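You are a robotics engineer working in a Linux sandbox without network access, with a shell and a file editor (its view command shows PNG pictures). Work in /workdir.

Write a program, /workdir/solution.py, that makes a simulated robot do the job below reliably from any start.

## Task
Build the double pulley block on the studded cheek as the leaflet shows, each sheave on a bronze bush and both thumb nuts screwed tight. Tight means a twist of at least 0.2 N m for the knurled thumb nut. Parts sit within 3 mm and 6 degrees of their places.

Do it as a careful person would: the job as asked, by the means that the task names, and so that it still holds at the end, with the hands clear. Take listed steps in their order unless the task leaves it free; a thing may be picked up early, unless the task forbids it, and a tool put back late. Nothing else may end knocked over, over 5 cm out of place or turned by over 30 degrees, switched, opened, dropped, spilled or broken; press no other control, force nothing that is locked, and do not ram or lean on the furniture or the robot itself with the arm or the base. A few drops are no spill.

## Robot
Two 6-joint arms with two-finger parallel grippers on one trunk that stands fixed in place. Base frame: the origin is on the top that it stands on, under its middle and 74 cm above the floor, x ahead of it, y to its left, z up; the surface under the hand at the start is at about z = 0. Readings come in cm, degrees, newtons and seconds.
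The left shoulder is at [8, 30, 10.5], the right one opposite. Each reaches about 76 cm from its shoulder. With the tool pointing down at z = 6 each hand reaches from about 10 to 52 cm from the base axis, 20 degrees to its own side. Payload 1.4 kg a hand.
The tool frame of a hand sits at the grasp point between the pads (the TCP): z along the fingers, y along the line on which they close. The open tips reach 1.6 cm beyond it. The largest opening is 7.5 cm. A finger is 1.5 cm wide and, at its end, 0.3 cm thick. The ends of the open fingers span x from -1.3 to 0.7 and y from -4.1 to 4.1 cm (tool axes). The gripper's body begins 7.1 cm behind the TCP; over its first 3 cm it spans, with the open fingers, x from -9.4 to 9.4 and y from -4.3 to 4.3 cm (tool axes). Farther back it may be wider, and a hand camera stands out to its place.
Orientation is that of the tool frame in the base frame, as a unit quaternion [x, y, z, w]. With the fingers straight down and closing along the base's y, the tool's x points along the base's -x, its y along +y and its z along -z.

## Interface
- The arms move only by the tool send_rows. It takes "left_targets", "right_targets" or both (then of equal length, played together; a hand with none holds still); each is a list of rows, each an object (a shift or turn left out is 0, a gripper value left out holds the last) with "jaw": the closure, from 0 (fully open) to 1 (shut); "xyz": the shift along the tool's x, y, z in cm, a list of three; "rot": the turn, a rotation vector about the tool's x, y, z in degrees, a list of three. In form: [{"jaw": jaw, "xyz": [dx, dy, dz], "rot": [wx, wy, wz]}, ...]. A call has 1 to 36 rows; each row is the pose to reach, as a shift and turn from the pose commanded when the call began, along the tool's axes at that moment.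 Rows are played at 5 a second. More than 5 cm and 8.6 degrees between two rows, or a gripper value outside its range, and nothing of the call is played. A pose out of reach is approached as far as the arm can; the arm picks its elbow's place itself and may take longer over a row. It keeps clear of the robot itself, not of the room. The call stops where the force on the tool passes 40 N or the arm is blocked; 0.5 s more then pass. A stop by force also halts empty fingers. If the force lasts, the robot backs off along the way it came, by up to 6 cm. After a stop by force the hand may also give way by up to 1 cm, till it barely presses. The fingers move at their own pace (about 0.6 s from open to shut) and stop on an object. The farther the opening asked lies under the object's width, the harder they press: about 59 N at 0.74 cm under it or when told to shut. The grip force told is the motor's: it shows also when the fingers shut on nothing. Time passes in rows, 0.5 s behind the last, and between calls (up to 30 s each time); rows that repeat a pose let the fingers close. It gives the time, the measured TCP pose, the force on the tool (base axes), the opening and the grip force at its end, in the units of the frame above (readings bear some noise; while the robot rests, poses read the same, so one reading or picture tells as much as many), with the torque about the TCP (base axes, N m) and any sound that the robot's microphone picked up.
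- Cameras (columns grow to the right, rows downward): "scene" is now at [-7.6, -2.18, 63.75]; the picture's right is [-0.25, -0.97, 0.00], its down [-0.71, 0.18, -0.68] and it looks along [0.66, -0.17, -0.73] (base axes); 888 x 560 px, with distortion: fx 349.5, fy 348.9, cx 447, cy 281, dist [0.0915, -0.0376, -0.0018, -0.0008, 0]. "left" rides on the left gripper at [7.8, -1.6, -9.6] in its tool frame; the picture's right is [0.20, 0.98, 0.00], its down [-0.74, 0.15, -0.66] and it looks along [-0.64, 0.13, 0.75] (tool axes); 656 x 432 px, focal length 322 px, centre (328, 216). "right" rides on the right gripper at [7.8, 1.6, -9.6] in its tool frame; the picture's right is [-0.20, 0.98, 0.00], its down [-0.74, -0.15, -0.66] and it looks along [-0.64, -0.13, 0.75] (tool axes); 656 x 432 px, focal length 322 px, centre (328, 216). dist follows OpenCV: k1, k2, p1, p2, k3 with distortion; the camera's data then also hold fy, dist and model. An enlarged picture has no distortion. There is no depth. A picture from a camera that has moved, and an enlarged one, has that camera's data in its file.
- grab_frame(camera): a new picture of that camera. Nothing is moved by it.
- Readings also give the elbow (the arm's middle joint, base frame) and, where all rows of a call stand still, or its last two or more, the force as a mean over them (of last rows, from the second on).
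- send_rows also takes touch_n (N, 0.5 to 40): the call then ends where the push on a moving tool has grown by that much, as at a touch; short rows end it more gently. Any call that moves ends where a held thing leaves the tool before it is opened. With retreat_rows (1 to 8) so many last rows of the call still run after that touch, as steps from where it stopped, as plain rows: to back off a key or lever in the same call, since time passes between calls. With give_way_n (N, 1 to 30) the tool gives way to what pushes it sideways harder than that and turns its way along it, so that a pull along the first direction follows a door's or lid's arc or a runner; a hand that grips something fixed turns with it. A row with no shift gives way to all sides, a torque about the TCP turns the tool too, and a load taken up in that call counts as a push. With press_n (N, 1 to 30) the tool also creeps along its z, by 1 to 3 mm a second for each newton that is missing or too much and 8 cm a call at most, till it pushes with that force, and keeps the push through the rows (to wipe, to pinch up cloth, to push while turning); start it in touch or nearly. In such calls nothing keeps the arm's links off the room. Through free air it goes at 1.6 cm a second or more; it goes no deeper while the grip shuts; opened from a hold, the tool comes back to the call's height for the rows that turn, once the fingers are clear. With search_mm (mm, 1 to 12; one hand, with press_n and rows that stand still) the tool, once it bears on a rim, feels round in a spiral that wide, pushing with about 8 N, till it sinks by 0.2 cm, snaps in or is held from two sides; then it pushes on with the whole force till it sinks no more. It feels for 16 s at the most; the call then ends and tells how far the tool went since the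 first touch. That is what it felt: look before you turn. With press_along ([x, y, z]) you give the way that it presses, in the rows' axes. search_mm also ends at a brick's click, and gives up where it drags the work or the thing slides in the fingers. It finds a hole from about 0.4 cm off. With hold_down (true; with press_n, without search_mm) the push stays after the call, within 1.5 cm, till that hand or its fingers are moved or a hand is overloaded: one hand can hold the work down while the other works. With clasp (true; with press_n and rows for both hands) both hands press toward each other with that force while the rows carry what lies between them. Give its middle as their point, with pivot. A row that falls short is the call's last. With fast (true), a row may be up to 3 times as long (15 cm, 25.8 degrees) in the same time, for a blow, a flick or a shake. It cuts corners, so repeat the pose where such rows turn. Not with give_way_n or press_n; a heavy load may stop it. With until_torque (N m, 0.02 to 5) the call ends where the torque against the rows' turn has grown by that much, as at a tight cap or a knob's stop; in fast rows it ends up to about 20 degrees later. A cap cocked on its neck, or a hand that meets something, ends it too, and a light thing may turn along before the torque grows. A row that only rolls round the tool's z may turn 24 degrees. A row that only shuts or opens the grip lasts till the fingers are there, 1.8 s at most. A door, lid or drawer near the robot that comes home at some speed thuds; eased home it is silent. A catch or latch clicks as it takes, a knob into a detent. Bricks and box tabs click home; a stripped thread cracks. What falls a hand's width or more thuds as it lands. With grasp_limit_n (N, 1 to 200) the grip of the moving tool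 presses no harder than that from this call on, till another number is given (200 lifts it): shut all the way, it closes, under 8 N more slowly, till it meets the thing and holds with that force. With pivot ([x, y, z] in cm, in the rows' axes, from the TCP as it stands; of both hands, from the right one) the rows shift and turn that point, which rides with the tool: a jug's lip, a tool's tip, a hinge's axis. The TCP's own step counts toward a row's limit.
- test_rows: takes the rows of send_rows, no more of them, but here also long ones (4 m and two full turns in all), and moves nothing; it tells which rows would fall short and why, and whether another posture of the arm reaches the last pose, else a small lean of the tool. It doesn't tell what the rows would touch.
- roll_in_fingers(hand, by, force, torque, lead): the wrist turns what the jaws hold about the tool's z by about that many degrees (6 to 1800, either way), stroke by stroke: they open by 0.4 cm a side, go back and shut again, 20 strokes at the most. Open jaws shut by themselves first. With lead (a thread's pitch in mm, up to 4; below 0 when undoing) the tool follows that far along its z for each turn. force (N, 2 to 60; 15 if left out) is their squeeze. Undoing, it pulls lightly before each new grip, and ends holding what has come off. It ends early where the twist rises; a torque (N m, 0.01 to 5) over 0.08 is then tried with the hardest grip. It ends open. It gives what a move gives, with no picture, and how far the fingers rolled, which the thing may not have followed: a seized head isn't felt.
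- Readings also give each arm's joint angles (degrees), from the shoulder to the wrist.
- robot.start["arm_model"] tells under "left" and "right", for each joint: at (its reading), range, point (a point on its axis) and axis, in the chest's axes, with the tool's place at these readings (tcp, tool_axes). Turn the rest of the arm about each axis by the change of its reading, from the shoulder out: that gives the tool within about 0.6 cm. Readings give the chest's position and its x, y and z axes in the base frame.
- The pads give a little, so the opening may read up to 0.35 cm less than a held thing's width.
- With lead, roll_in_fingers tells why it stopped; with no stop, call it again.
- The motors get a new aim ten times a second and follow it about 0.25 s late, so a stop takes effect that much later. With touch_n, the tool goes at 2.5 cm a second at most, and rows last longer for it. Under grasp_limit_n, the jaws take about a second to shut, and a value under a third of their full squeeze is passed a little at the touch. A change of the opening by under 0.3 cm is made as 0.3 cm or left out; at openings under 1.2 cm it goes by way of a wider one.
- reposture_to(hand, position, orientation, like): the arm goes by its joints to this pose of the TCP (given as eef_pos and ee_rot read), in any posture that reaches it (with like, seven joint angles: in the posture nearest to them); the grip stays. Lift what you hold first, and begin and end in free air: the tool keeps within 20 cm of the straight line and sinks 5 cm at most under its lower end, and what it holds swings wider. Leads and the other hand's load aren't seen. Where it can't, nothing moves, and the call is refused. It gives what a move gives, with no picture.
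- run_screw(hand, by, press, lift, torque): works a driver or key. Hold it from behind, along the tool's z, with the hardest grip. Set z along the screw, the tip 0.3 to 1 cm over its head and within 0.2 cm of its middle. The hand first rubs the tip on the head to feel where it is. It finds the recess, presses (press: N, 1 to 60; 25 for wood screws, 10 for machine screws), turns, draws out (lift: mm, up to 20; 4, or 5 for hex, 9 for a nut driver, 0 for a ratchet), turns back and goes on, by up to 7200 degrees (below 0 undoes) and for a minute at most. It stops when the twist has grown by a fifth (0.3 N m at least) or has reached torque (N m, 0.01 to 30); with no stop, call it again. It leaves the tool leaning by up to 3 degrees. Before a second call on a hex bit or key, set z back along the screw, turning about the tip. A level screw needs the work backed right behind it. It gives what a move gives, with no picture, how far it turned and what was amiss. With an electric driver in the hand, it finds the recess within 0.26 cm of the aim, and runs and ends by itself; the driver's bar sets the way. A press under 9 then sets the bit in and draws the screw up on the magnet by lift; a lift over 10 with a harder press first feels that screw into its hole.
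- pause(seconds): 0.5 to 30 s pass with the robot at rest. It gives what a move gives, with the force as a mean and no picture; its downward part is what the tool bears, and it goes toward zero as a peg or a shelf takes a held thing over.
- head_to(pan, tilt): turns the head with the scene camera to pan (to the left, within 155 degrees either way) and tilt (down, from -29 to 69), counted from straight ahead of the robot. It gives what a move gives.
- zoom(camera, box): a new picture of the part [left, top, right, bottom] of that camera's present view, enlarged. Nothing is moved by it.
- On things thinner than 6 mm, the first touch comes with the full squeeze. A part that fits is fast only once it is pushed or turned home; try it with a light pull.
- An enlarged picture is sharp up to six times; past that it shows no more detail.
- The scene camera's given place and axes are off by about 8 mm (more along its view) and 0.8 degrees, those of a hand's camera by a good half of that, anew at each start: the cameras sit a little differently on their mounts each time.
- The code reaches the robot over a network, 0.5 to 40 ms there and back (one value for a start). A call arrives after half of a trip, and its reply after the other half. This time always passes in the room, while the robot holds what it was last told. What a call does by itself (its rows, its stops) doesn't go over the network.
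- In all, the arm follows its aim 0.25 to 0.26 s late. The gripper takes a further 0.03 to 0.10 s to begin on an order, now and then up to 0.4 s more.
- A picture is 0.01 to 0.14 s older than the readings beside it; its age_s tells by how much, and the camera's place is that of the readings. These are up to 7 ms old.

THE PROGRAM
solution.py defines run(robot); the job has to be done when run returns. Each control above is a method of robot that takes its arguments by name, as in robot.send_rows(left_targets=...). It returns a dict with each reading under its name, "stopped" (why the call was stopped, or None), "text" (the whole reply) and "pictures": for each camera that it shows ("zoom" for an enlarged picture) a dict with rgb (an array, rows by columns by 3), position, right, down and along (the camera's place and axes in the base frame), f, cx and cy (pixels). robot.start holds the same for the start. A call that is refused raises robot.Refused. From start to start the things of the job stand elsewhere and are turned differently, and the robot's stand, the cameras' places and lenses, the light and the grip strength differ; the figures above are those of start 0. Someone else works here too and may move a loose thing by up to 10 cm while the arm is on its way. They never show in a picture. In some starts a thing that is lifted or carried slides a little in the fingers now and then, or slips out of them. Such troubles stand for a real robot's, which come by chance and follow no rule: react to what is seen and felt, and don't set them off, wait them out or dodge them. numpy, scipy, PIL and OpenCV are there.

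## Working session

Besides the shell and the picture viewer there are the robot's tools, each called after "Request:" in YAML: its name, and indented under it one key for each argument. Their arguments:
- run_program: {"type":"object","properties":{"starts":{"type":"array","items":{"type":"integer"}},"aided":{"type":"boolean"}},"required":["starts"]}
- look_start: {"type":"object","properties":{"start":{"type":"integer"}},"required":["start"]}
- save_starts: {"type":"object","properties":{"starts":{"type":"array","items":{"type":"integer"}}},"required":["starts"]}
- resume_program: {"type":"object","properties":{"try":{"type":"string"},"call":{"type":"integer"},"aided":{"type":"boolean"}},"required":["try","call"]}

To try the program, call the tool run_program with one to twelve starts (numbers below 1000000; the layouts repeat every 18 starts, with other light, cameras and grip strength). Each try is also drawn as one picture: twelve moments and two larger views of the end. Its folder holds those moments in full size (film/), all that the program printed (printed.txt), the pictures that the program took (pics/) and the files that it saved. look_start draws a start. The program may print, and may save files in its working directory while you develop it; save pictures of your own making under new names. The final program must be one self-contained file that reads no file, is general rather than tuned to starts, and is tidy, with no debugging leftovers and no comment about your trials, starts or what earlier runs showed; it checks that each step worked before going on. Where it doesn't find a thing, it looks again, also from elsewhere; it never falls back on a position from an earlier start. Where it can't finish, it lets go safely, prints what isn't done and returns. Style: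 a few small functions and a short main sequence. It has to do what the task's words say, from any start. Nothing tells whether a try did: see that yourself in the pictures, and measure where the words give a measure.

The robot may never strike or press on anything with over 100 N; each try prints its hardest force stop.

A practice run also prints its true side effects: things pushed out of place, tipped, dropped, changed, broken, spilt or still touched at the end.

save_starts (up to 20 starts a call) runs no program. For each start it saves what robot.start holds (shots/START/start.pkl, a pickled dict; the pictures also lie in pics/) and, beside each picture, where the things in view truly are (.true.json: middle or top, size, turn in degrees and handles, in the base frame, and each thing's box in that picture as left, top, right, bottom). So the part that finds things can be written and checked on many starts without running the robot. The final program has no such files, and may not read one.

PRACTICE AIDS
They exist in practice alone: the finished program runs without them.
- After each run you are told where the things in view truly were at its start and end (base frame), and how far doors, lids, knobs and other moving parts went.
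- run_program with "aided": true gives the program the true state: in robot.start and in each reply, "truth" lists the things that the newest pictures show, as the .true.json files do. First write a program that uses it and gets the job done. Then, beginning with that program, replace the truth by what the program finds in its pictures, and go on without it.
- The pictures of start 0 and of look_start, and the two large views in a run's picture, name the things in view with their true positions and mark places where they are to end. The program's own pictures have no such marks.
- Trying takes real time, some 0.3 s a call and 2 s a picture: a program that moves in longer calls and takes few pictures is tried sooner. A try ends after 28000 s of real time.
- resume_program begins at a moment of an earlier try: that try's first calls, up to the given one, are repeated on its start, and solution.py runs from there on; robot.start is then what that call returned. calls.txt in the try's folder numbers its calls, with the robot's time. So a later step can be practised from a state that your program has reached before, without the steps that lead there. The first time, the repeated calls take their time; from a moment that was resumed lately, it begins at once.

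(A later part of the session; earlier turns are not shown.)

Request:
run_program:
  starts: [1000,1001,1002,1003,1004,1005,1006,1007,1008,1009,1010,1011]
  aided: false

```text
start 1000: the program ran to its end; ended at 2250 s after 2770 calls; force stops 0; side effects: none; picture: runs/040_start1000/film.png
truly, at the start (base frame, cm): studded cheek middle [29.3, -6.1, 3.9], turned -122.0 degrees; hook plate middle [52.8, -29.0, 2.2], turned -46.0 degrees; top cheek middle [57.3, -20.9, 2.2], turned -45.0 degrees; bronze bush middle [22.8, -13.5, 0.9], turned 34.0 degrees; rope sheave middle [21.3, 10.0, 0.8], turned 17.0 degrees; steel spacer middle [35.0, -21.6, 0.9], turned 48.0 degrees; steel spacer middle [12.6, -5.9, 0.9], turned 46.0 degrees; bronze bush middle [39.4, 26.7, 0.9], turned -65.0 degrees; rope sheave middle [12.7, 16.2, 0.8], turned 178.0 degrees; steel spacer middle [33.8, 16.9, 0.9], turned 24.0 degrees; steel spacer middle [36.7, 11.2, 0.9], turned 26.0 degrees; thick washer middle [41.4, 3.2, 2.3], turned -45.0 degrees; thick washer middle [44.2, 0.0, 0.9], turned -64.0 degrees; knurled thumb nut middle [31.3, -15.6, 0.6], turned 155.0 degrees; knurled thumb nut middle [34.4, -32.4, 0.6], turned 25.0 degrees; pulley leaflet middle [60.2, 10.2, 13.3], turned -45.0 degrees
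truly, at the end (base frame, cm): studded cheek middle [24.5, -1.8, 3.9], turned -120.0 degrees; hook plate middle [26.1, 1.1, 3.0], turned 61.0 degrees; rope sheave middle [24.5, -1.8, 1.6], turned -9.0 degrees; steel spacer middle [22.1, -6.0, 4.3], turned 82.0 degrees; bronze bush middle [24.5, -1.8, 4.3], turned -174.0 degrees; rope sheave middle [24.5, -1.9, 4.2], turned 91.0 degrees; steel spacer middle [26.8, 2.2, 4.3], turned 106.0 degrees; steel spacer middle [22.1, -5.9, 1.7], turned -49.0 degrees; knurled thumb nut middle [31.3, -15.6, 0.6], turned 155.0 degrees; knurled thumb nut middle [34.4, -32.4, 0.6], turned 25.0 degrees
Setback: the top cheek is not where it was
Setback: no top cheek is to be seen
Setback: no top cheek is to be seen
Setback: no top cheek is to be seen
Setback: no top cheek is to be seen
Setback: no top cheek is to be seen
Not done: putting on a top cheek, putting on a washer, putting on a washer, putting on a nut, putting on a nut, tightening a nut, tightening a nut

start 1001: the program ran to its end; ended at 1372 s after 822 calls; force stops 0; side effects: none; picture: runs/040_start1001/film.png
truly, at the start (base frame, cm): studded cheek middle [27.2, -13.5, 3.9], turned 79.0 degrees; hook plate middle [31.5, -37.9, 2.2], turned -90.0 degrees; top cheek middle [39.2, -35.7, 2.2], turned -89.0 degrees; bronze bush middle [28.4, 9.9, 0.9], turned -78.0 degrees; rope sheave middle [37.3, 8.4, 0.8], turned 105.0 degrees; steel spacer middle [47.6, 6.9, 0.9], turned -141.0 degrees; steel spacer middle [35.8, -8.4, 0.9], turned 116.0 degrees; bronze bush middle [17.9, -3.1, 0.9], turned -61.0 degrees; rope sheave middle [14.4, 3.4, 0.8], turned -111.0 degrees; steel spacer middle [18.7, -10.7, 0.9], turned -36.0 degrees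; steel spacer middle [47.4, 28.2, 0.9], turned 152.0 degrees; thick washer middle [46.6, -8.9, 0.9], turned -82.0 degrees; thick washer middle [46.5, -13.0, 2.3], turned -90.0 degrees; knurled thumb nut middle [23.6, -25.2, 0.6], turned 16.0 degrees; knurled thumb nut middle [48.4, -26.5, 0.6], turned 102.0 degrees; pulley leaflet middle [65.4, -10.8, 13.3], turned -91.0 degrees
truly, at the end (base frame, cm): studded cheek middle [24.8, 1.8, 3.9], turned 93.0 degrees; hook plate middle [24.6, 5.1, 3.0], turned 93.0 degrees; top cheek middle [24.8, 1.8, 5.6], turned 93.0 degrees; rope sheave middle [24.8, 1.8, 4.2], turned 47.0 degrees; steel spacer middle [24.6, 6.4, 4.3], turned -85.0 degrees; rope sheave middle [24.8, 1.8, 1.6], turned -15.0 degrees; steel spacer middle [25.1, -2.9, 4.3], turned 62.0 degrees; thick washer middle [24.6, 6.5, 6.1], turned 113.0 degrees; knurled thumb nut middle [24.5, 6.5, 6.8], turned 47.0 degrees; knurled thumb nut middle [25.1, -2.9, 6.8], turned 44.0 degrees
Setback: the sheave is not where it was
The block is built and both nuts are tight.

start 1002: the program ran to its end; ended at 1435 s after 873 calls; force stops 0; side effects: none; picture: runs/040_start1002/film.png
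truly, at the start (base frame, cm): studded cheek middle [27.3, 5.2, 3.9], turned -105.0 degrees; hook plate middle [26.5, -32.9, 2.2], turned -90.0 degrees; top cheek middle [35.7, -30.3, 2.2], turned -90.0 degrees; bronze bush middle [15.4, 1.0, 0.9], turned 27.0 degrees; rope sheave middle [15.0, 23.5, 0.8], turned -111.0 degrees; steel spacer middle [28.9, -13.8, 0.9], turned -135.0 degrees; steel spacer middle [38.6, 10.5, 0.9], turned -12.0 degrees; bronze bush middle [45.1, 12.0, 0.9], turned 137.0 degrees; rope sheave middle [31.1, 31.8, 0.8], turned 172.0 degrees; steel spacer middle [26.1, -8.1, 0.9], turned 87.0 degrees; steel spacer middle [45.9, -12.8, 0.9], turned -34.0 degrees; thick washer middle [41.5, -2.0, 2.3], turned -90.0 degrees; thick washer middle [41.5, -8.0, 2.3], turned -90.0 degrees; knurled thumb nut middle [18.4, -12.5, 0.6], turned 111.0 degrees; knurled thumb nut middle [13.7, -11.2, 0.6], turned -177.0 degrees; pulley leaflet middle [60.2, -9.8, 13.3], turned -90.0 degrees
truly, at the end (base frame, cm): studded cheek middle [25.2, 1.9, 3.9], turned -82.0 degrees; hook plate middle [24.6, 5.2, 3.0], turned 98.0 degrees; top cheek middle [25.2, 1.9, 5.6], turned 98.0 degrees; rope sheave middle [25.2, 1.9, 1.6], turned 67.0 degrees; steel spacer middle [25.9, -2.8, 1.7], turned -62.0 degrees; bronze bush middle [25.2, 1.9, 4.3], turned -137.0 degrees; rope sheave middle [25.2, 1.9, 4.2], turned 92.0 degrees; knurled thumb nut middle [24.5, 6.5, 6.8], turned 56.0 degrees; knurled thumb nut middle [25.8, -2.8, 6.8], turned 130.0 degrees
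Setback: there is no way to grip the top cheek
The block is built and both nuts are tight.

start 1003: the program ran to its end; ended at 1429 s after 836 calls; force stops 0; side effects: none; picture: runs/040_start1003/film.png
truly, at the start (base frame, cm): studded cheek middle [31.8, -8.1, 3.9], turned -167.0 degrees; hook plate middle [31.5, -37.9, 2.2], turned -90.0 degrees; top cheek middle [40.0, -35.2, 2.2], turned -89.0 degrees; bronze bush middle [40.1, -23.8, 0.9], turned -87.0 degrees; rope sheave middle [39.3, 6.3, 0.8], turned 96.0 degrees; steel spacer middle [40.4, -18.4, 0.9], turned 95.0 degrees; steel spacer middle [21.9, -13.1, 0.9], turned 54.0 degrees; bronze bush middle [36.8, 18.5, 0.9], turned 7.0 degrees; rope sheave middle [36.3, 32.2, 0.8], turned -84.0 degrees; steel spacer middle [35.2, 23.8, 0.9], turned 175.0 degrees; steel spacer middle [25.5, 6.9, 0.9], turned 160.0 degrees; thick washer middle [46.5, -7.0, 2.3], turned -90.0 degrees; thick washer middle [46.5, -13.0, 2.3], turned -90.0 degrees; knurled thumb nut middle [48.3, -21.6, 0.6], turned -12.0 degrees; knurled thumb nut middle [33.2, -17.8, 0.6], turned 137.0 degrees; pulley leaflet middle [65.6, -14.6, 13.3], turned -91.0 degrees
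truly, at the end (base frame, cm): studded cheek middle [15.4, -1.6, 3.9], turned -107.0 degrees; hook plate middle [16.4, 1.6, 3.0], turned 73.0 degrees; top cheek middle [15.5, -1.6, 5.6], turned 73.0 degrees; bronze bush middle [15.4, -1.6, 1.7], turned -79.0 degrees; rope sheave middle [15.4, -1.6, 4.2], turned 170.0 degrees; steel spacer middle [14.1, -6.0, 4.3], turned 75.0 degrees; knurled thumb nut middle [14.0, -6.1, 6.8], turned -71.0 degrees; knurled thumb nut middle [16.8, 2.9, 6.8], turned 144.0 degrees
The block is built and both nuts are tight.

start 1004: the program ran to its end; ended at 1546 s after 922 calls; force stops 0; side effects: none; picture: runs/040_start1004/film.png
truly, at the start (base frame, cm): studded cheek middle [3.3, -51.5, 3.9], turned 156.0 degrees; hook plate middle [27.6, -62.9, 2.2], turned -93.0 degrees; top cheek middle [35.7, -60.3, 2.2], turned -90.0 degrees; bronze bush middle [39.9, -19.8, 0.9], turned 167.0 degrees; rope sheave middle [13.8, -39.7, 0.8], turned -28.0 degrees; steel spacer middle [21.0, -19.6, 0.9], turned -21.0 degrees; steel spacer middle [15.8, -17.8, 0.9], turned 103.0 degrees; bronze bush middle [14.1, -13.4, 0.9], turned 77.0 degrees; rope sheave middle [54.3, -11.6, 0.8], turned 11.0 degrees; steel spacer middle [42.6, 3.1, 0.9], turned 176.0 degrees; steel spacer middle [33.6, -9.9, 0.9], turned 131.0 degrees; thick washer middle [41.7, -33.4, 1.6], turned -107.0 degrees; thick washer middle [41.5, -38.0, 2.3], turned -90.0 degrees; knurled thumb nut middle [20.0, -57.8, 0.6], turned 180.0 degrees; knurled thumb nut middle [34.4, -45.7, 0.6], turned 44.0 degrees; pulley leaflet middle [60.7, -42.5, 13.3], turned -89.0 degrees
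truly, at the end (base frame, cm): studded cheek middle [17.8, -0.7, 3.9], turned -109.0 degrees; hook plate middle [18.9, 2.5, 3.0], turned 71.0 degrees; top cheek middle [17.8, -0.6, 5.6], turned 71.0 degrees; rope sheave middle [17.8, -0.7, 4.2], turned 42.0 degrees; rope sheave middle [17.8, -0.7, 1.6], turned -41.0 degrees; thick washer middle [19.3, 3.8, 6.1], turned 23.0 degrees; knurled thumb nut middle [16.3, -5.1, 6.8], turned -93.0 degrees; knurled thumb nut middle [19.3, 3.8, 6.8], turned 131.0 degrees
Setback: the spacer is not where it was
Setback: the washer is not where it was
The block is built and both nuts are tight.

start 1005: the program ran to its end; ended at 1436 s after 887 calls; force stops 0; side effects: none; picture: runs/040_start1005/film.png
truly, at the start (base frame, cm): studded cheek middle [30.5, -10.1, 3.9], turned -87.0 degrees; hook plate middle [31.5, -37.9, 2.2], turned -90.0 degrees; top cheek middle [40.7, -35.3, 2.2], turned -90.0 degrees; bronze bush middle [19.7, -8.8, 0.9], turned -69.0 degrees; rope sheave middle [40.4, 4.8, 0.8], turned 114.0 degrees; steel spacer middle [38.8, -4.4, 0.9], turned 103.0 degrees; steel spacer middle [32.2, 10.2, 0.9], turned -52.0 degrees; bronze bush middle [19.4, -14.8, 0.9], turned -2.0 degrees; rope sheave middle [48.9, 15.0, 0.8], turned -53.0 degrees; steel spacer middle [23.1, 10.0, 0.9], turned 12.0 degrees; steel spacer middle [36.3, 13.8, 0.9], turned 156.0 degrees; thick washer middle [46.5, -7.0, 2.3], turned -90.0 degrees; thick washer middle [46.5, -13.0, 2.3], turned -90.0 degrees; knurled thumb nut middle [33.8, 0.6, 0.6], turned -178.0 degrees; knurled thumb nut middle [47.8, -30.3, 0.6], turned 115.0 degrees; pulley leaflet middle [65.5, -10.1, 13.3], turned -89.0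 degrees
truly, at the end (base frame, cm): studded cheek middle [16.9, 3.3, 3.9], turned -82.0 degrees; hook plate middle [16.4, 6.6, 3.0], turned 98.0 degrees; top cheek middle [16.9, 3.2, 5.6], turned 98.0 degrees; rope sheave middle [16.9, 3.3, 4.2], turned -16.0 degrees; thick washer middle [16.2, 7.9, 6.1], turned -113.0 degrees; knurled thumb nut middle [17.5, -1.4, 6.8], turned 126.0 degrees; knurled thumb nut middle [16.2, 7.9, 6.8], turned -107.0 degrees
The block is built and both nuts are tight.

start 1006: the program ran to its end; ended at 1388 s after 841 calls; force stops 0; side effects: none; picture: runs/040_start1006/film.png
truly, at the start (base frame, cm): studded cheek middle [26.3, 14.3, 3.9], turned 60.0 degrees; hook plate middle [31.5, -37.9, 2.2], turned -90.0 degrees; top cheek middle [40.7, -35.3, 2.2], turned -90.0 degrees; bronze bush middle [62.5, 10.3, 0.9], turned 174.0 degrees; rope sheave middle [41.2, 11.8, 0.8], turned 43.0 degrees; steel spacer middle [47.9, 7.1, 0.9], turned -25.0 degrees; steel spacer middle [39.6, -16.0, 0.9], turned -115.0 degrees; bronze bush middle [41.1, -2.0, 0.9], turned -172.0 degrees; rope sheave middle [43.5, 20.5, 0.8], turned 9.0 degrees; steel spacer middle [13.4, -13.2, 0.9], turned -95.0 degrees; steel spacer middle [43.5, 26.4, 0.9], turned -138.0 degrees; thick washer middle [46.8, -9.1, 0.9], turned -92.0 degrees; thick washer middle [46.4, -13.0, 2.3], turned -89.0 degrees; knurled thumb nut middle [46.7, -46.2, 0.6], turned -104.0 degrees; knurled thumb nut middle [25.0, -17.2, 0.6], turned -82.0 degrees; pulley leaflet middle [62.9, -19.0, 13.3], turned -86.0 degrees
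truly, at the end (base frame, cm): studded cheek middle [19.5, -0.7, 3.9], turned 73.0 degrees; hook plate middle [20.5, 2.6, 3.0], turned 74.0 degrees; top cheek middle [19.6, -0.6, 5.6], turned 73.0 degrees; bronze bush middle [19.6, -0.7, 4.3], turned 151.0 degrees; rope sheave middle [19.5, -0.6, 1.6], turned -35.0 degrees; steel spacer middle [21.0, 3.8, 4.3], turned 158.0 degrees; rope sheave middle [19.6, -0.6, 4.2], turned -67.0 degrees; steel spacer middle [18.3, -5.2, 4.3], turned 116.0 degrees; thick washer middle [20.9, 3.8, 6.1], turned 99.0 degrees; knurled thumb nut middle [18.2, -5.2, 6.8], turned 179.0 degrees; knurled thumb nut middle [20.9, 3.8, 6.8], turned -170.0 degrees
The block is built and both nuts are tight.

start 1007: the program ran to its end; ended at 1323 s after 769 calls; force stops 0; side effects: none; picture: runs/040_start1007/film.png
truly, at the start (base frame, cm): studded cheek middle [37.4, -37.1, 3.9], turned 153.0 degrees; hook plate middle [52.6, -29.3, 2.2], turned -45.0 degrees; top cheek middle [57.3, -20.9, 2.2], turned -45.0 degrees; bronze bush middle [24.4, -8.3, 0.9], turned 54.0 degrees; rope sheave middle [11.2, -0.9, 0.8], turned 27.0 degrees; steel spacer middle [4.5, 12.2, 0.9], turned -81.0 degrees; steel spacer middle [6.4, 3.6, 0.9], turned 161.0 degrees; bronze bush middle [32.2, 11.2, 0.9], turned -45.0 degrees; rope sheave middle [32.4, -9.0, 0.8], turned -26.0 degrees; steel spacer middle [22.1, -0.4, 0.9], turned 83.0 degrees; steel spacer middle [21.8, 13.0, 0.9], turned -91.0 degrees; thick washer middle [41.4, 3.2, 2.3], turned -45.0 degrees; thick washer middle [45.6, -1.1, 2.3], turned -45.0 degrees; knurled thumb nut middle [31.6, 3.0, 0.6], turned -70.0 degrees; knurled thumb nut middle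 [16.1, -15.8, 0.6], turned 143.0 degrees; pulley leaflet middle [57.9, 13.2, 13.3], turned -44.0 degrees
truly, at the end (base frame, cm): studded cheek middle [17.5, 7.4, 3.9], turned 149.0 degrees; hook plate middle [20.4, 5.7, 3.0], turned -31.0 degrees; top cheek middle [17.4, 7.4, 5.6], turned -31.0 degrees; steel spacer middle [21.5, 4.9, 4.3], turned 137.0 degrees; bronze bush middle [17.5, 7.4, 1.7], turned -45.0 degrees; thick washer middle [21.5, 5.0, 6.1], turned 53.0 degrees; knurled thumb nut middle [21.5, 5.0, 6.8], turned 78.0 degrees; knurled thumb nut middle [13.5, 9.8, 6.8], turned 39.0 degrees
The block is built and both nuts are tight.

start 1008: the program ran to its end; ended at 1663 s after 1041 calls; force stops 0; side effects: none; picture: runs/040_start1008/film.png
truly, at the start (base frame, cm): studded cheek middle [29.1, -0.1, 3.9], turned 178.0 degrees; hook plate middle [31.5, -37.9, 2.2], turned -90.0 degrees; top cheek middle [40.7, -35.3, 2.2], turned -90.0 degrees; bronze bush middle [19.9, -7.0, 0.9], turned 19.0 degrees; rope sheave middle [38.5, -13.8, 0.8], turned -9.0 degrees; steel spacer middle [51.5, -24.3, 0.9], turned -141.0 degrees; steel spacer middle [25.6, 9.7, 0.9], turned 48.0 degrees; bronze bush middle [51.7, 5.1, 0.9], turned 147.0 degrees; rope sheave middle [42.2, 29.6, 0.8], turned -131.0 degrees; steel spacer middle [42.1, 3.0, 0.9], turned -108.0 degrees; steel spacer middle [36.2, -7.0, 0.9], turned 90.0 degrees; thick washer middle [46.5, -7.0, 2.3], turned -90.0 degrees; thick washer middle [47.1, -10.9, 0.9], turned -89.0 degrees; knurled thumb nut middle [20.9, -14.1, 0.6], turned -69.0 degrees; knurled thumb nut middle [42.5, -23.1, 0.6], turned 21.0 degrees; pulley leaflet middle [65.8, -8.9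, 13.3], turned -90.0 degrees
truly, at the end (base frame, cm): studded cheek middle [17.3, 3.4, 3.9], turned 62.0 degrees; hook plate middle [18.9, 6.5, 3.0], turned 63.0 degrees; top cheek middle [17.3, 3.4, 5.6], turned 62.0 degrees; bronze bush middle [17.3, 3.5, 4.3], turned -100.0 degrees; rope sheave middle [17.3, 3.5, 4.2], turned 111.0 degrees; thick washer middle [19.5, 7.6, 6.1], turned 143.0 degrees; knurled thumb nut middle [15.1, -0.7, 6.8], turned -92.0 degrees; knurled thumb nut middle [19.5, 7.6, 6.8], turned -37.0 degrees
Setback: the spacer is not where it was
The block is built and both nuts are tight.

start 1009: the program ran to its end; ended at 70 s after 40 calls; force stops 0; side effects: none; picture: runs/040_start1009/film.png
truly, at the start (base frame, cm): studded cheek middle [22.5, 2.5, 3.9], turned 141.0 degrees; hook plate middle [56.7, -39.5, 2.2], turned -42.0 degrees; top cheek middle [60.8, -31.5, 2.2], turned -45.0 degrees; bronze bush middle [27.8, -36.1, 0.9], turned 125.0 degrees; rope sheave middle [45.3, -26.0, 0.8], turned 39.0 degrees; steel spacer middle [31.5, -5.8, 0.9], turned 103.0 degrees; steel spacer middle [16.7, -4.6, 0.9], turned 2.0 degrees; bronze bush middle [31.0, -22.6, 0.9], turned 89.0 degrees; rope sheave middle [12.9, 15.2, 0.8], turned -90.0 degrees; steel spacer middle [8.8, -3.0, 0.9], turned -99.0 degrees; steel spacer middle [24.5, -9.8, 0.9], turned 132.0 degrees; thick washer middle [44.9, -7.4, 2.3], turned -45.0 degrees; thick washer middle [49.1, -11.7, 2.3], turned -45.0 degrees; knurled thumb nut middle [36.2, -16.3, 0.6], turned 76.0 degrees; knurled thumb nut middle [61.4, -22.0, 0.6], turned 27.0 degrees; pulley leaflet middle [62.3, 0.8, 13.3], turned -41.0 degrees
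truly, at the end (base frame, cm): studded cheek middle [22.5, 2.5, 3.9], turned 141.0 degrees; hook plate middle [56.7, -39.5, 2.2], turned -42.0 degrees; top cheek middle [60.8, -31.5, 2.2], turned -45.0 degrees; bronze bush middle [27.8, -36.1, 0.9], turned 125.0 degrees; rope sheave middle [45.3, -26.0, 0.8], turned 39.0 degrees; steel spacer middle [31.5, -5.8, 0.9], turned 103.0 degrees; steel spacer middle [16.7, -4.6, 0.9], turned 2.0 degrees; bronze bush middle [31.0, -22.6, 0.9], turned 89.0 degrees; rope sheave middle [12.9, 15.2, 0.8], turned -90.0 degrees; steel spacer middle [8.8, -3.0, 0.9], turned -99.0 degrees; steel spacer middle [24.5, -9.8, 0.9], turned 132.0 degrees; knurled thumb nut middle [36.2, -16.3, 0.6], turned 76.0 degrees; knurled thumb nut middle [61.4, -22.0, 0.6], turned 27.0 degrees; pulley leaflet middle [62.3, 0.8, 13.3], turned -41.0 degrees
Setback: there is no free way for the arm
Setback: there is no free way for the arm
Setback: there is no free way for the arm
Setback: there is no free way for the arm
Setback: there is no free way for the arm
Setback: there is no free way for the arm
Not done: measuring the cheek, finding the parts, putting on a bush, putting on a sheave, putting on a spacer, putting on a spacer, putting on a hook plate, putting on a bush, putting on a sheave, putting on a spacer, putting on a spacer, putting on a top cheek, putting on a washer, putting on a washer, putting on a nut, putting on a nut, tightening a nut, tightening a nut

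start 1010: the program ran to its end; ended at 2017 s after 1969 calls; force stops 0; side effects: none; picture: runs/040_start1010/film.png
truly, at the start (base frame, cm): studded cheek middle [27.9, -1.2, 3.9], turned 144.0 degrees; hook plate middle [59.7, -36.4, 2.2], turned -45.0 degrees; top cheek middle [64.3, -28.0, 2.2], turned -45.0 degrees; bronze bush middle [40.6, -13.3, 0.9], turned -36.0 degrees; rope sheave middle [47.6, -17.1, 0.8], turned 114.0 degrees; steel spacer middle [35.7, -25.9, 0.9], turned -11.0 degrees; steel spacer middle [19.9, 6.9, 0.9], turned 149.0 degrees; bronze bush middle [8.4, 1.4, 0.9], turned 166.0 degrees; rope sheave middle [32.5, 10.3, 0.8], turned -126.0 degrees; steel spacer middle [50.3, 0.0, 0.9], turned 179.0 degrees; steel spacer middle [44.1, -1.0, 0.9], turned 102.0 degrees; thick washer middle [49.2, -5.5, 0.9], turned -41.0 degrees; thick washer middle [52.7, -8.1, 2.3], turned -45.0 degrees; knurled thumb nut middle [22.3, -21.0, 0.6], turned -71.0 degrees; knurled thumb nut middle [50.2, -25.5, 0.6], turned 65.0 degrees; pulley leaflet middle [62.2, 7.4, 13.3], turned -43.0 degrees
truly, at the end (base frame, cm): studded cheek middle [22.5, -0.8, 3.9], turned 58.0 degrees; hook plate middle [24.4, 2.1, 3.0], turned 57.0 degrees; top cheek middle [24.2, -1.3, 6.1], turned 79.0 degrees; bronze bush middle [22.5, -0.8, 4.3], turned -1.0 degrees; rope sheave middle [22.6, -0.8, 4.2], turned -148.0 degrees; steel spacer middle [25.0, 3.2, 4.3], turned 37.0 degrees; rope sheave middle [22.5, -0.8, 1.6], turned 147.0 degrees; steel spacer middle [19.9, -4.7, 4.3], turned -174.0 degrees; thick washer middle [49.2, -5.5, 0.9], turned -41.0 degrees; thick washer middle [52.7, -8.1, 2.3], turned -45.0 degrees; knurled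 thumb nut middle [22.3, -21.0, 0.6], turned -71.0 degrees; knurled thumb nut middle [50.2, -25.5, 0.6], turned 65.0 degrees
Setback: the spacer is not where it was
Setback: the top cheek is not in the fingers
Setback: the top cheek is not on its seat
Setback: the top cheek is not on its seat
Setback: the top cheek is not on its seat
Setback: the cheek is not where it was
Setback: the cheek is not where it was
Not done: putting on a top cheek, putting on a washer, putting on a washer, putting on a nut, putting on a nut, tightening a nut, tightening a nut

start 1011: the program ran to its end; ended at 1608 s after 995 calls; force stops 0; side effects: none; picture: runs/040_start1011/film.png
truly, at the start (base frame, cm): studded cheek middle [25.0, -3.3, 3.9], turned -13.0 degrees; hook plate middle [31.5, -27.9, 2.2], turned -90.0 degrees; top cheek middle [40.7, -25.3, 2.2], turned -90.0 degrees; bronze bush middle [28.4, 16.7, 0.9], turned -33.0 degrees; rope sheave middle [37.9, 3.9, 0.8], turned 71.0 degrees; steel spacer middle [15.1, -11.6, 0.9], turned -94.0 degrees; steel spacer middle [27.2, -10.6, 0.9], turned -126.0 degrees; bronze bush middle [57.5, 27.4, 0.9], turned -135.0 degrees; rope sheave middle [17.2, 30.5, 0.8], turned 76.0 degrees; steel spacer middle [19.8, 12.3, 0.9], turned 114.0 degrees; steel spacer middle [23.4, 37.8, 0.9], turned -177.0 degrees; thick washer middle [47.2, 1.4, 0.9], turned -84.0 degrees; thick washer middle [46.5, -3.0, 2.3], turned -90.0 degrees; knurled thumb nut middle [40.4, -4.3, 0.6], turned -46.0 degrees; knurled thumb nut middle [50.0, -10.9, 0.6], turned 22.0 degrees; pulley leaflet middle [66.2, 1.5, 13.3], turned -89.0 degrees
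truly, at the end (base frame, cm): studded cheek middle [17.6, 0.0, 3.9], turned 69.0 degrees; hook plate middle [18.8, 3.1, 3.0], turned 69.0 degrees; top cheek middle [17.6, -0.1, 5.6], turned 69.0 degrees; bronze bush middle [17.6, 0.0, 4.3], turned -83.0 degrees; rope sheave middle [17.5, -0.1, 4.2], turned -84.0 degrees; thick washer middle [19.2, 4.4, 6.1], turned -71.0 degrees; knurled thumb nut middle [19.3, 4.3, 6.8], turned 156.0 degrees; knurled thumb nut middle [15.9, -4.4, 6.8], turned 22.0 degrees
Setback: the sheave has shifted in the fingers
Setback: the sheave is not in the fingers
Setback: the nut is not in the fingers
The block is built and both nuts are tight.
```

```bash
cd /workdir; wc -l dev/src/*; for s in 1000 1009 1010; do echo == $s; cat runs/040_start$s/printed.txt | head -60; done
```

```text
   23 dev/src/00_head.py
   99 dev/src/10_poses.py
  237 dev/src/20_shapes.py
  161 dev/src/30_vision.py
  112 dev/src/40_hand.py
  263 dev/src/50_plan.py
  446 dev/src/60_survey.py
  287 dev/src/70_job.py
 1628 total
== 1000
Setback: the top cheek is not where it was
Setback: no top cheek is to be seen
Setback: no top cheek is to be seen
Setback: no top cheek is to be seen
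Setback: no top cheek is to be seen
Setback: no top cheek is to be seen
Not done: putting on a top cheek, putting on a washer, putting on a washer, putting on a nut, putting on a nut, tightening a nut, tightening a nut
== 1009
Setback: there is no free way for the arm
Setback: there is no free way for the arm
Setback: there is no free way for the arm
Setback: there is no free way for the arm
Setback: there is no free way for the arm
Setback: there is no free way for the arm
Not done: measuring the cheek, finding the parts, putting on a bush, putting on a sheave, putting on a spacer, putting on a spacer, putting on a hook plate, putting on a bush, putting on a sheave, putting on a spacer, putting on a spacer, putting on a top cheek, putting on a washer, putting on a washer, putting on a nut, putting on a nut, tightening a nut, tightening a nut
== 1010
Setback: the spacer is not where it was
Setback: the top cheek is not in the fingers
Setback: the top cheek is not on its seat
Setback: the top cheek is not on its seat
Setback: the top cheek is not on its seat
Setback: the cheek is not where it was
Setback: the cheek is not where it was
Not done: putting on a top cheek, putting on a washer, putting on a washer, putting on a nut, putting on a nut, tightening a nut, tightening a nut
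```

```bash
cd /workdir; cat dev/src/00_head.py dev/src/10_poses.py dev/src/20_shapes.py
```

```text
"""Builds the double pulley block on the studded cheek.

The scene camera finds the parts; the hand cameras measure each part, its seat in the fingers and
the block by fitting their edges. Lengths are in cm, angles in degrees, poses are 4 x 4 matrices.
"""
import contextlib
import copy
import functools
import itertools
import operator

import cv2
import numpy as np
from numpy.linalg import inv, norm
from scipy.optimize import least_squares
from scipy.spatial.distance import cdist
from scipy.spatial.transform import Rotation

FIRST, LAST = operator.itemgetter(0), operator.itemgetter(-1)


class Trouble(Exception):
    """A step did not work."""
# ---------------------------------------------------------------- poses and kinematics

BASES = {"left": (6.0, 30.0, 10.5), "right": (6.0, -30.0, 10.5)}
UPPER_ARM, FOREARM, WRIST, TOOL = 26.4, (24.5, 0.0, 6.0), 7.4, (4.4, 0.0, 16.63)
JOINT_RANGES = np.array([[-145, 145], [-88, 118], [22, 175], [-178, -2], [-88, 88], [-118, 118]])
LONGEST_SPAN = 51.5


def shift(x=0.0, y=0.0, z=0.0):
    pose = np.eye(4)
    pose[:3, 3] = x, y, z
    return pose


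def turn(axis, degrees):
    i, j = {"x": (1, 2), "y": (2, 0), "z": (0, 1)}[axis]
    pose = np.eye(4)
    pose[i, i] = pose[j, j] = np.cos(np.radians(degrees))
    pose[j, i] = np.sin(np.radians(degrees))
    pose[i, j] = -pose[j, i]
    return pose


def make_pose(position, rotation):
    pose = shift(*position)
    pose[:3, :3] = rotation.as_matrix()
    return pose


def apply(pose, points):
    return np.asarray(points) @ pose[:3, :3].T + pose[:3, 3]


def nudged(pose, step):
    """The pose shifted by step[:3] and turned about its own origin by step[3:]."""
    turned = Rotation.from_rotvec(step[3:], degrees=True) * Rotation.from_matrix(pose[:3, :3])
    return make_pose(pose[:3, 3] + step[:3], turned)


def difference(start, end):
    """The step that nudges start to end."""
    spin = Rotation.from_matrix(end[:3, :3] @ start[:3, :3].T).as_rotvec(degrees=True)
    return np.r_[end[:3, 3] - start[:3, 3], spin]


def tilt_of(pose):
    return np.degrees(np.arccos(np.clip(pose[2, 2], -1, 1)))


def yaw_of(pose):
    return np.degrees(np.arctan2(pose[1, 0], pose[0, 0]))


def apart(a, b):
    """The level distance between two poses."""
    return norm(a[:2, 3] - b[:2, 3])


class Arm:
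    """The kinematics of an arm whose joints stand beyond their readings by the offsets."""

    def __init__(self, side):
        self.side, self.base, self.offsets = side, np.array(BASES[side]), np.zeros(6)

    def links(self, joints):
        """The frames of shoulder, elbow, forearm end and tool."""
        shoulder = shift(*self.base) @ turn("z", joints[0]) @ shift(2.0) @ turn("y", joints[1])
        elbow = shoulder @ shift(z=UPPER_ARM) @ turn("y", joints[2] - 90)
        forearm = elbow @ shift(*FOREARM) @ turn("y", joints[3])
        wrist = forearm @ shift(z=-WRIST) @ turn("x", joints[4]) @ turn("z", joints[5]) @ turn("y", 180)
        return shoulder, elbow, forearm, wrist @ shift(*TOOL)

    def tool_pose(self, joints):
        return self.links(joints)[-1]

    def swing_to(self, point):
        return np.degrees(np.arctan2(point[1] - self.base[1], point[0] - self.base[0]))

    def joints_for(self, tool):
        """The joint angles for a tool pose; the elbow comes out just past its range where the arm is too short."""
        wrist = apply(tool, np.negative(TOOL))
        swing = self.swing_to(wrist)
        rest = turn("z", -swing) @ tool @ turn("y", 180)
        pitch = np.arctan2(rest[0, 2], rest[2, 2])
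        out = norm((wrist - self.base)[:2]) - 2.0 + WRIST * np.sin(pitch)
        up = wrist[2] - self.base[2] + WRIST * np.cos(pitch)
        span, lower = min(np.hypot(out, up), LONGEST_SPAN), norm(FOREARM)
        cosines = [(span**2 + UPPER_ARM**2 - lower**2) / (2 * span * UPPER_ARM),
                   (span**2 - UPPER_ARM**2 - lower**2) / (2 * lower * UPPER_ARM)]
        lift, bend = np.arccos(np.clip(cosines, -1, 1))
        shoulder, elbow = np.arctan2(out, up) - lift, bend + np.arctan2(FOREARM[2], FOREARM[0])
        rest_angles = [shoulder, elbow, pitch + np.pi / 2 - shoulder - elbow,
                       -np.arcsin(np.clip(rest[1, 2], -1, 1)), np.arctan2(rest[1, 0], rest[1, 1])]
        return np.r_[swing, np.degrees(rest_angles)]

    def stops(self, margin=0.0):
        """The lowest and the highest joint angles, with a margin."""
        offsets = self.offsets * [1, 1, 0, 1, 1, 1]
        return JOINT_RANGES[:, 0] + offsets + margin, JOINT_RANGES[:, 1] + offsets - margin
# ---------------------------------------------------------------- shapes

class Solid:
    """A body within the box low..high of its own frame; gap() is below zero inside it."""

    pose = np.eye(4)
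    drawn = True

    def moved(self, pose):
        other = copy.copy(self)
        other.pose = pose @ self.pose
        return other


class Box(Solid):
    def __init__(self, low, high, drawn=False):
        self.low, self.high, self.drawn = np.array(low, float), np.array(high, float), drawn

    def gap(self, points):
        beyond = np.maximum(self.low - points, points - self.high)
        return norm(np.maximum(beyond, 0), axis=-1) + np.minimum(beyond.max(-1), 0)

    def lines(self, eye):
        corners = np.array(list(itertools.product(*zip(self.low, self.high))))
        return [np.linspace(a, b, 16)[1:-1] for a, b in itertools.combinations(corners, 2) if (a != b).sum() == 1]


class Balls(Solid):
    """A body made of balls (x, y, z, radius)."""

    drawn = False

    def __init__(self, balls):
        self.centres, self.radii = balls[:, :3], balls[:, 3]
        self.low, self.high = (self.centres - balls[:, 3:]).min(0), (self.centres + balls[:, 3:]).max(0)

    def gap(self, points):
        return (cdist(points.reshape(-1, 3), self.centres) - self.radii).min(1).reshape(points.shape[:-1])


class Round(Solid):
    """An upright round or oval body. Profiles list (radius, height); bores list (x, profile)."""

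    def __init__(self, profile, bores=(), marks=(), oval=False, x=0.0):
        self.profile, self.marks, self.oval, self.pose = np.array(profile, float), list(marks), oval, shift(x)
        self.bores = [(at, np.array(bore, float)) for at, bore in bores]
        self.radius = self.profile[:, 0].max()
        self.low = np.array([-self.radius, -self.radius * self.width(0), self.profile[0, 1]])
        self.high = np.array([self.radius, self.radius * self.width(0), self.profile[-1, 1]])

    def width(self, x):
        return 0.46 * (1 - 0.172 * np.minimum((x / self.radius) ** 2, 1)) if self.oval else 1.0

    def gap(self, points):
        x, y, z = np.moveaxis(points, -1, 0)
        radius = np.interp(z, *self.profile.T[::-1])
        side = np.hypot(x, y) * (1 - radius / (np.hypot(x, y / self.width(x)) + 1e-9))
        for at, bore in self.bores:
            side = np.maximum(side, np.interp(z, *bore.T[::-1]) - np.hypot(x - at, y))
        end = np.maximum(self.low[2] - z, z - self.high[2])
        return np.hypot(np.maximum(side, 0), np.maximum(end, 0)) + np.minimum(np.maximum(side, end), 0)

    def lines(self, eye):
        lines = [circle(radius, z) for radius, z in list(self.profile) + self.marks]
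        for line in lines:
            line[:, 1] *= self.width(line[:, 0])
        lines += [circle(radius, z) + [at, 0, 0] for at, bore in self.bores for radius, z in bore]
        if not self.oval:
            length = self.high[2] - self.low[2]
            inset = min(length / 4, 0.2)
            heights = np.linspace(self.low[2] + inset, self.high[2] - inset, max(int(5 * length) - 1, 3))
            half = np.arccos(min(self.radius / np.hypot(eye[0], eye[1]), 1))
            for angle in np.arctan2(eye[1], eye[0]) + [-half, half]:
                lines.append(np.array([[self.radius * np.cos(angle), self.radius * np.sin(angle), z] for z in heights]))
        return lines


class Finger(Solid):
    """A finger in the tool frame, with its pad at y = offset."""

    HEIGHTS = [-6.3, -4.8, -4.0, -3.0, -2.5, -2.0, -1.5, -1.0, -0.7, 0.0, 0.7, 1.35, 1.6]
    BACKS = [-9.4, -9.4, -6.6, -4.07, -3.72, -3.37, -3.01, -2.65, -2.45, -1.98, -1.4, -0.81, -0.58]
    THICKS = [3.0, 2.8, 2.6, 1.7, 1.273, 1.05, 0.828, 0.693, 0.612, 0.498, 0.37, 0.247, 0.2]
    FRONT = 0.57

    def __init__(self, offset):
        self.pose = shift(y=offset) @ np.diag([1, np.copysign(1, offset), 1, 1])
        self.low, self.high = np.array([-9.4, 0, -6.3]), np.array([self.FRONT, 3.0, 1.6])

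    def gap(self, points):
        x, y, z = np.moveaxis(points, -1, 0)
        back, thick = np.interp(z, self.HEIGHTS, self.BACKS), np.interp(z, self.HEIGHTS, self.THICKS)
        return np.max([back - x, x - self.FRONT, -y, y - thick, z - 1.6, -6.3 - z], axis=0)

    def lines(self, eye):
        z = np.linspace(-2.5, 1.35, 30)
        back = np.c_[np.interp(z, self.HEIGHTS, self.BACKS), 0 * z, z]
        front = np.c_[0 * z + self.FRONT, np.interp(z, self.HEIGHTS, self.THICKS), z]
        return [back, front, np.linspace([-0.4, 0, 1.6], [0.3, 0, 1.6], 8),
                np.linspace([0.47, 0.06, 1.6], [0.47, 0.14, 1.6], 4)]


def circle(radius, z):
    angle = np.linspace(0, 2 * np.pi, int(16 + 16 * radius), endpoint=False)
    return np.c_[radius * np.cos(angle), radius * np.sin(angle), z + 0 * angle]


def tube(radius, height, chamfer, bore, bore_chamfer, marks=()):
    def wall(r, c):
        return [(r - c, 0), (r, abs(c)), (r, height - abs(c)), (r - c, height)] if c else [(r, 0), (r, height)]
    return [Round(wall(radius, chamfer), [(0, wall(bore, -bore_chamfer))], [(r, height) for r in marks])]


def plate(holes):
    return [Round([(6.39, 0), (6.39, 0.8)], [(x, [(r, 0), (r, 0.8)]) for x, r in holes], oval=True)]


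def moved(solids, pose):
    return [solid.moved(pose) for solid in solids]


def fingers(opening):
    return [Finger(opening / 2 + 1e-3), Finger(-opening / 2 - 1e-3)]


STUD_X, STUD_TOP, AXLE_TOP = 4.7, 7.705, 6.0
POSTS, LEANING = (-3, 3), shift(1.4, 0, 1.7) @ turn("y", 44) @ shift(z=-0.125)
HOLES = [(-STUD_X, 0.463), (0, 0.652), (STUD_X, 0.463)]
LEAFLET_FACE = Box([-21, 0, 0], [21, 0.05, 29.7], drawn=True).moved(turn("x", -26.8))
HOOK_LINE = np.array([[10.75 + 1.85 * np.cos(a), 1.85 * np.sin(a), 0.8] for a in np.linspace(-0.5, 2.8, 16)])
STUD = [(0.396, 0.8), (0.396, 5.78), (0.396, STUD_TOP - 0.21), (0.24, STUD_TOP)]
SHAPES = {
    "bush": tube(0.91, 1.78, 0.082, 0.621, 0.082),
    "spacer": tube(0.802, 1.8, 0.085, 0.44, 0.085),
    "sheave": tube(2.646, 1.642, 0.1, 0.928, 0.123, marks=(2.14, 1.35)),
    "washer": tube(1.151, 0.25, 0, 0.438, 0),
    "nut": [Round([(1.2, 0), (1.3, 0.1), (1.3, 1.1), (1.2, 1.2)], [(0, [(0.51, 0), (0.431, 0.08), (0.431, 1.2)])])],
    "top cheek": plate(HOLES),
    "hook plate": plate(HOLES) + [Box([6.3, -0.7, 0], [8.6, 0.7, 0.8]), Box([8.6, -2.3, 0], [13.2, 2.3, 0.8])],
    "cheek": plate([]) + [Round([(0.6, 0.8), (0.6, AXLE_TOP - 0.27), (0.4, AXLE_TOP)])]
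    + [Round(STUD, x=x) for x in (-STUD_X, STUD_X)],
    "stand": [Box([-5, -2, 0], [5, 2, 0.8], drawn=True)]
    + [Round(profile, x=x) for x in POSTS for profile in ([(0.6, 0.8), (0.6, 2.2)], [(0.33, 2.2), (0.33, 2.9)])],
    "rack": [Box([-7, -3.6, 0], [13.7, 12.2, 0.8])]
    + [Box([x - 0.6, -3.6, 0], [x + 0.6, 12.2, 1.8]) for x in (-2, 4.2)],
    "leaflet": [Box([-21, 0, 0], [21, 6, 29.7]).moved(LEAFLET_FACE.pose), Box([-21, 5, 0], [21, 20, 10]),
                Box([-200, 19, 0], [200, 60, 100])],
    "pole": [Round([(radius, 0), (radius, height)]) for radius, height in ((5.3, 1.2), (3.6, 6), (2.4, 70))],
}
PLATES = ("cheek", "hook plate", "top cheek")
OBLONG = PLATES + ("stand",)


class Thing:
    """A thing on the bench; the poses of the parts that it carries are given in its own frame."""

    def __init__(self, kind, pose):
        self.kind, self.pose, self.parts, self.lost = kind, pose, [], False
        self.level = self.lowest

    @property
    def shape(self):
        return SHAPES[self.kind] + [solid for part in self.parts for solid in part.solids]

    @property
    def solids(self):
        return moved(self.shape, self.pose)

    @property
    def toppled(self):
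        return tilt_of(self.pose) > 20

    @property
    def middle(self):
        return apply(self.pose, [0, 0, height_of(self.kind) / 2])

    @property
    def lowest(self):
        dip = SHAPES[self.kind][0].high[0] * norm(self.pose[:2, 2])
        return self.pose[2, 3] + min(self.pose[2, 2] * height_of(self.kind), 0) - dip

    def resting_on(self, level):
        """The like thing put straight down on the level, exactly upright unless it is toppled."""
        if self.toppled:
            return Thing(self.kind, shift(z=level - self.lowest) @ self.pose)
        return Thing(self.kind, upright(self.pose, level))


def upright(pose, level):
    return shift(*pose[:2, 3], level) @ turn("z", yaw_of(pose))


def on_its_side(kind, yaw):
    """The pose of a round part that lies on its side at the origin, with its top toward the yaw."""
    return shift(z=SHAPES[kind][0].high[0]) @ turn("z", yaw) @ turn("y", 90) @ shift(z=-height_of(kind) / 2)


def turned_over(kind, pose):
    return pose @ shift(z=height_of(kind)) @ turn("x", 180)


def height_of(kind):
    return max(solid.high[2] for solid in SHAPES[kind])


def gripped_width(kind):
    return 2 * SHAPES[kind][kind == "cheek"].high[1]


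def hidden(points, eye, solids):
    """Which of the points the solids hide from the eye."""
    result = np.zeros(len(points), bool)
    for solid in solids:
        into = inv(solid.pose)
        start = apply(into, points)
        ray = apply(into, eye) - start + 1e-9
        a, b = (solid.low - start) / ray, (solid.high - start) / ray
        near = np.maximum(np.minimum(a, b).max(1), 0.03 / norm(ray, axis=1))
        far = np.minimum(np.maximum(a, b).min(1), 1)
        hit = (near < far) & ~result
        if hit.any():
            steps = np.linspace(near[hit], far[hit], 20)[..., None]
            result[hit] = (solid.gap(start[hit] + steps * ray[hit]) < -0.004).any(0)
    return result


def outline(solids, eye, blockers=()):
    """Points on the edges of the solids that the eye sees, and the edges' directions there."""
    points, directions = [], []
    for solid in solids:
        for line in solid.lines(apply(inv(solid.pose), eye)) if solid.drawn else ():
            line = apply(solid.pose, line)
            points.append(line)
            directions.append(np.gradient(line, axis=0, edge_order=2))
    points, directions = np.vstack(points), np.vstack(directions)
    seen = ~hidden(points, eye, list(solids) + list(blockers))
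    return points[seen], directions[seen] / norm(directions[seen], axis=1, keepdims=True)
```

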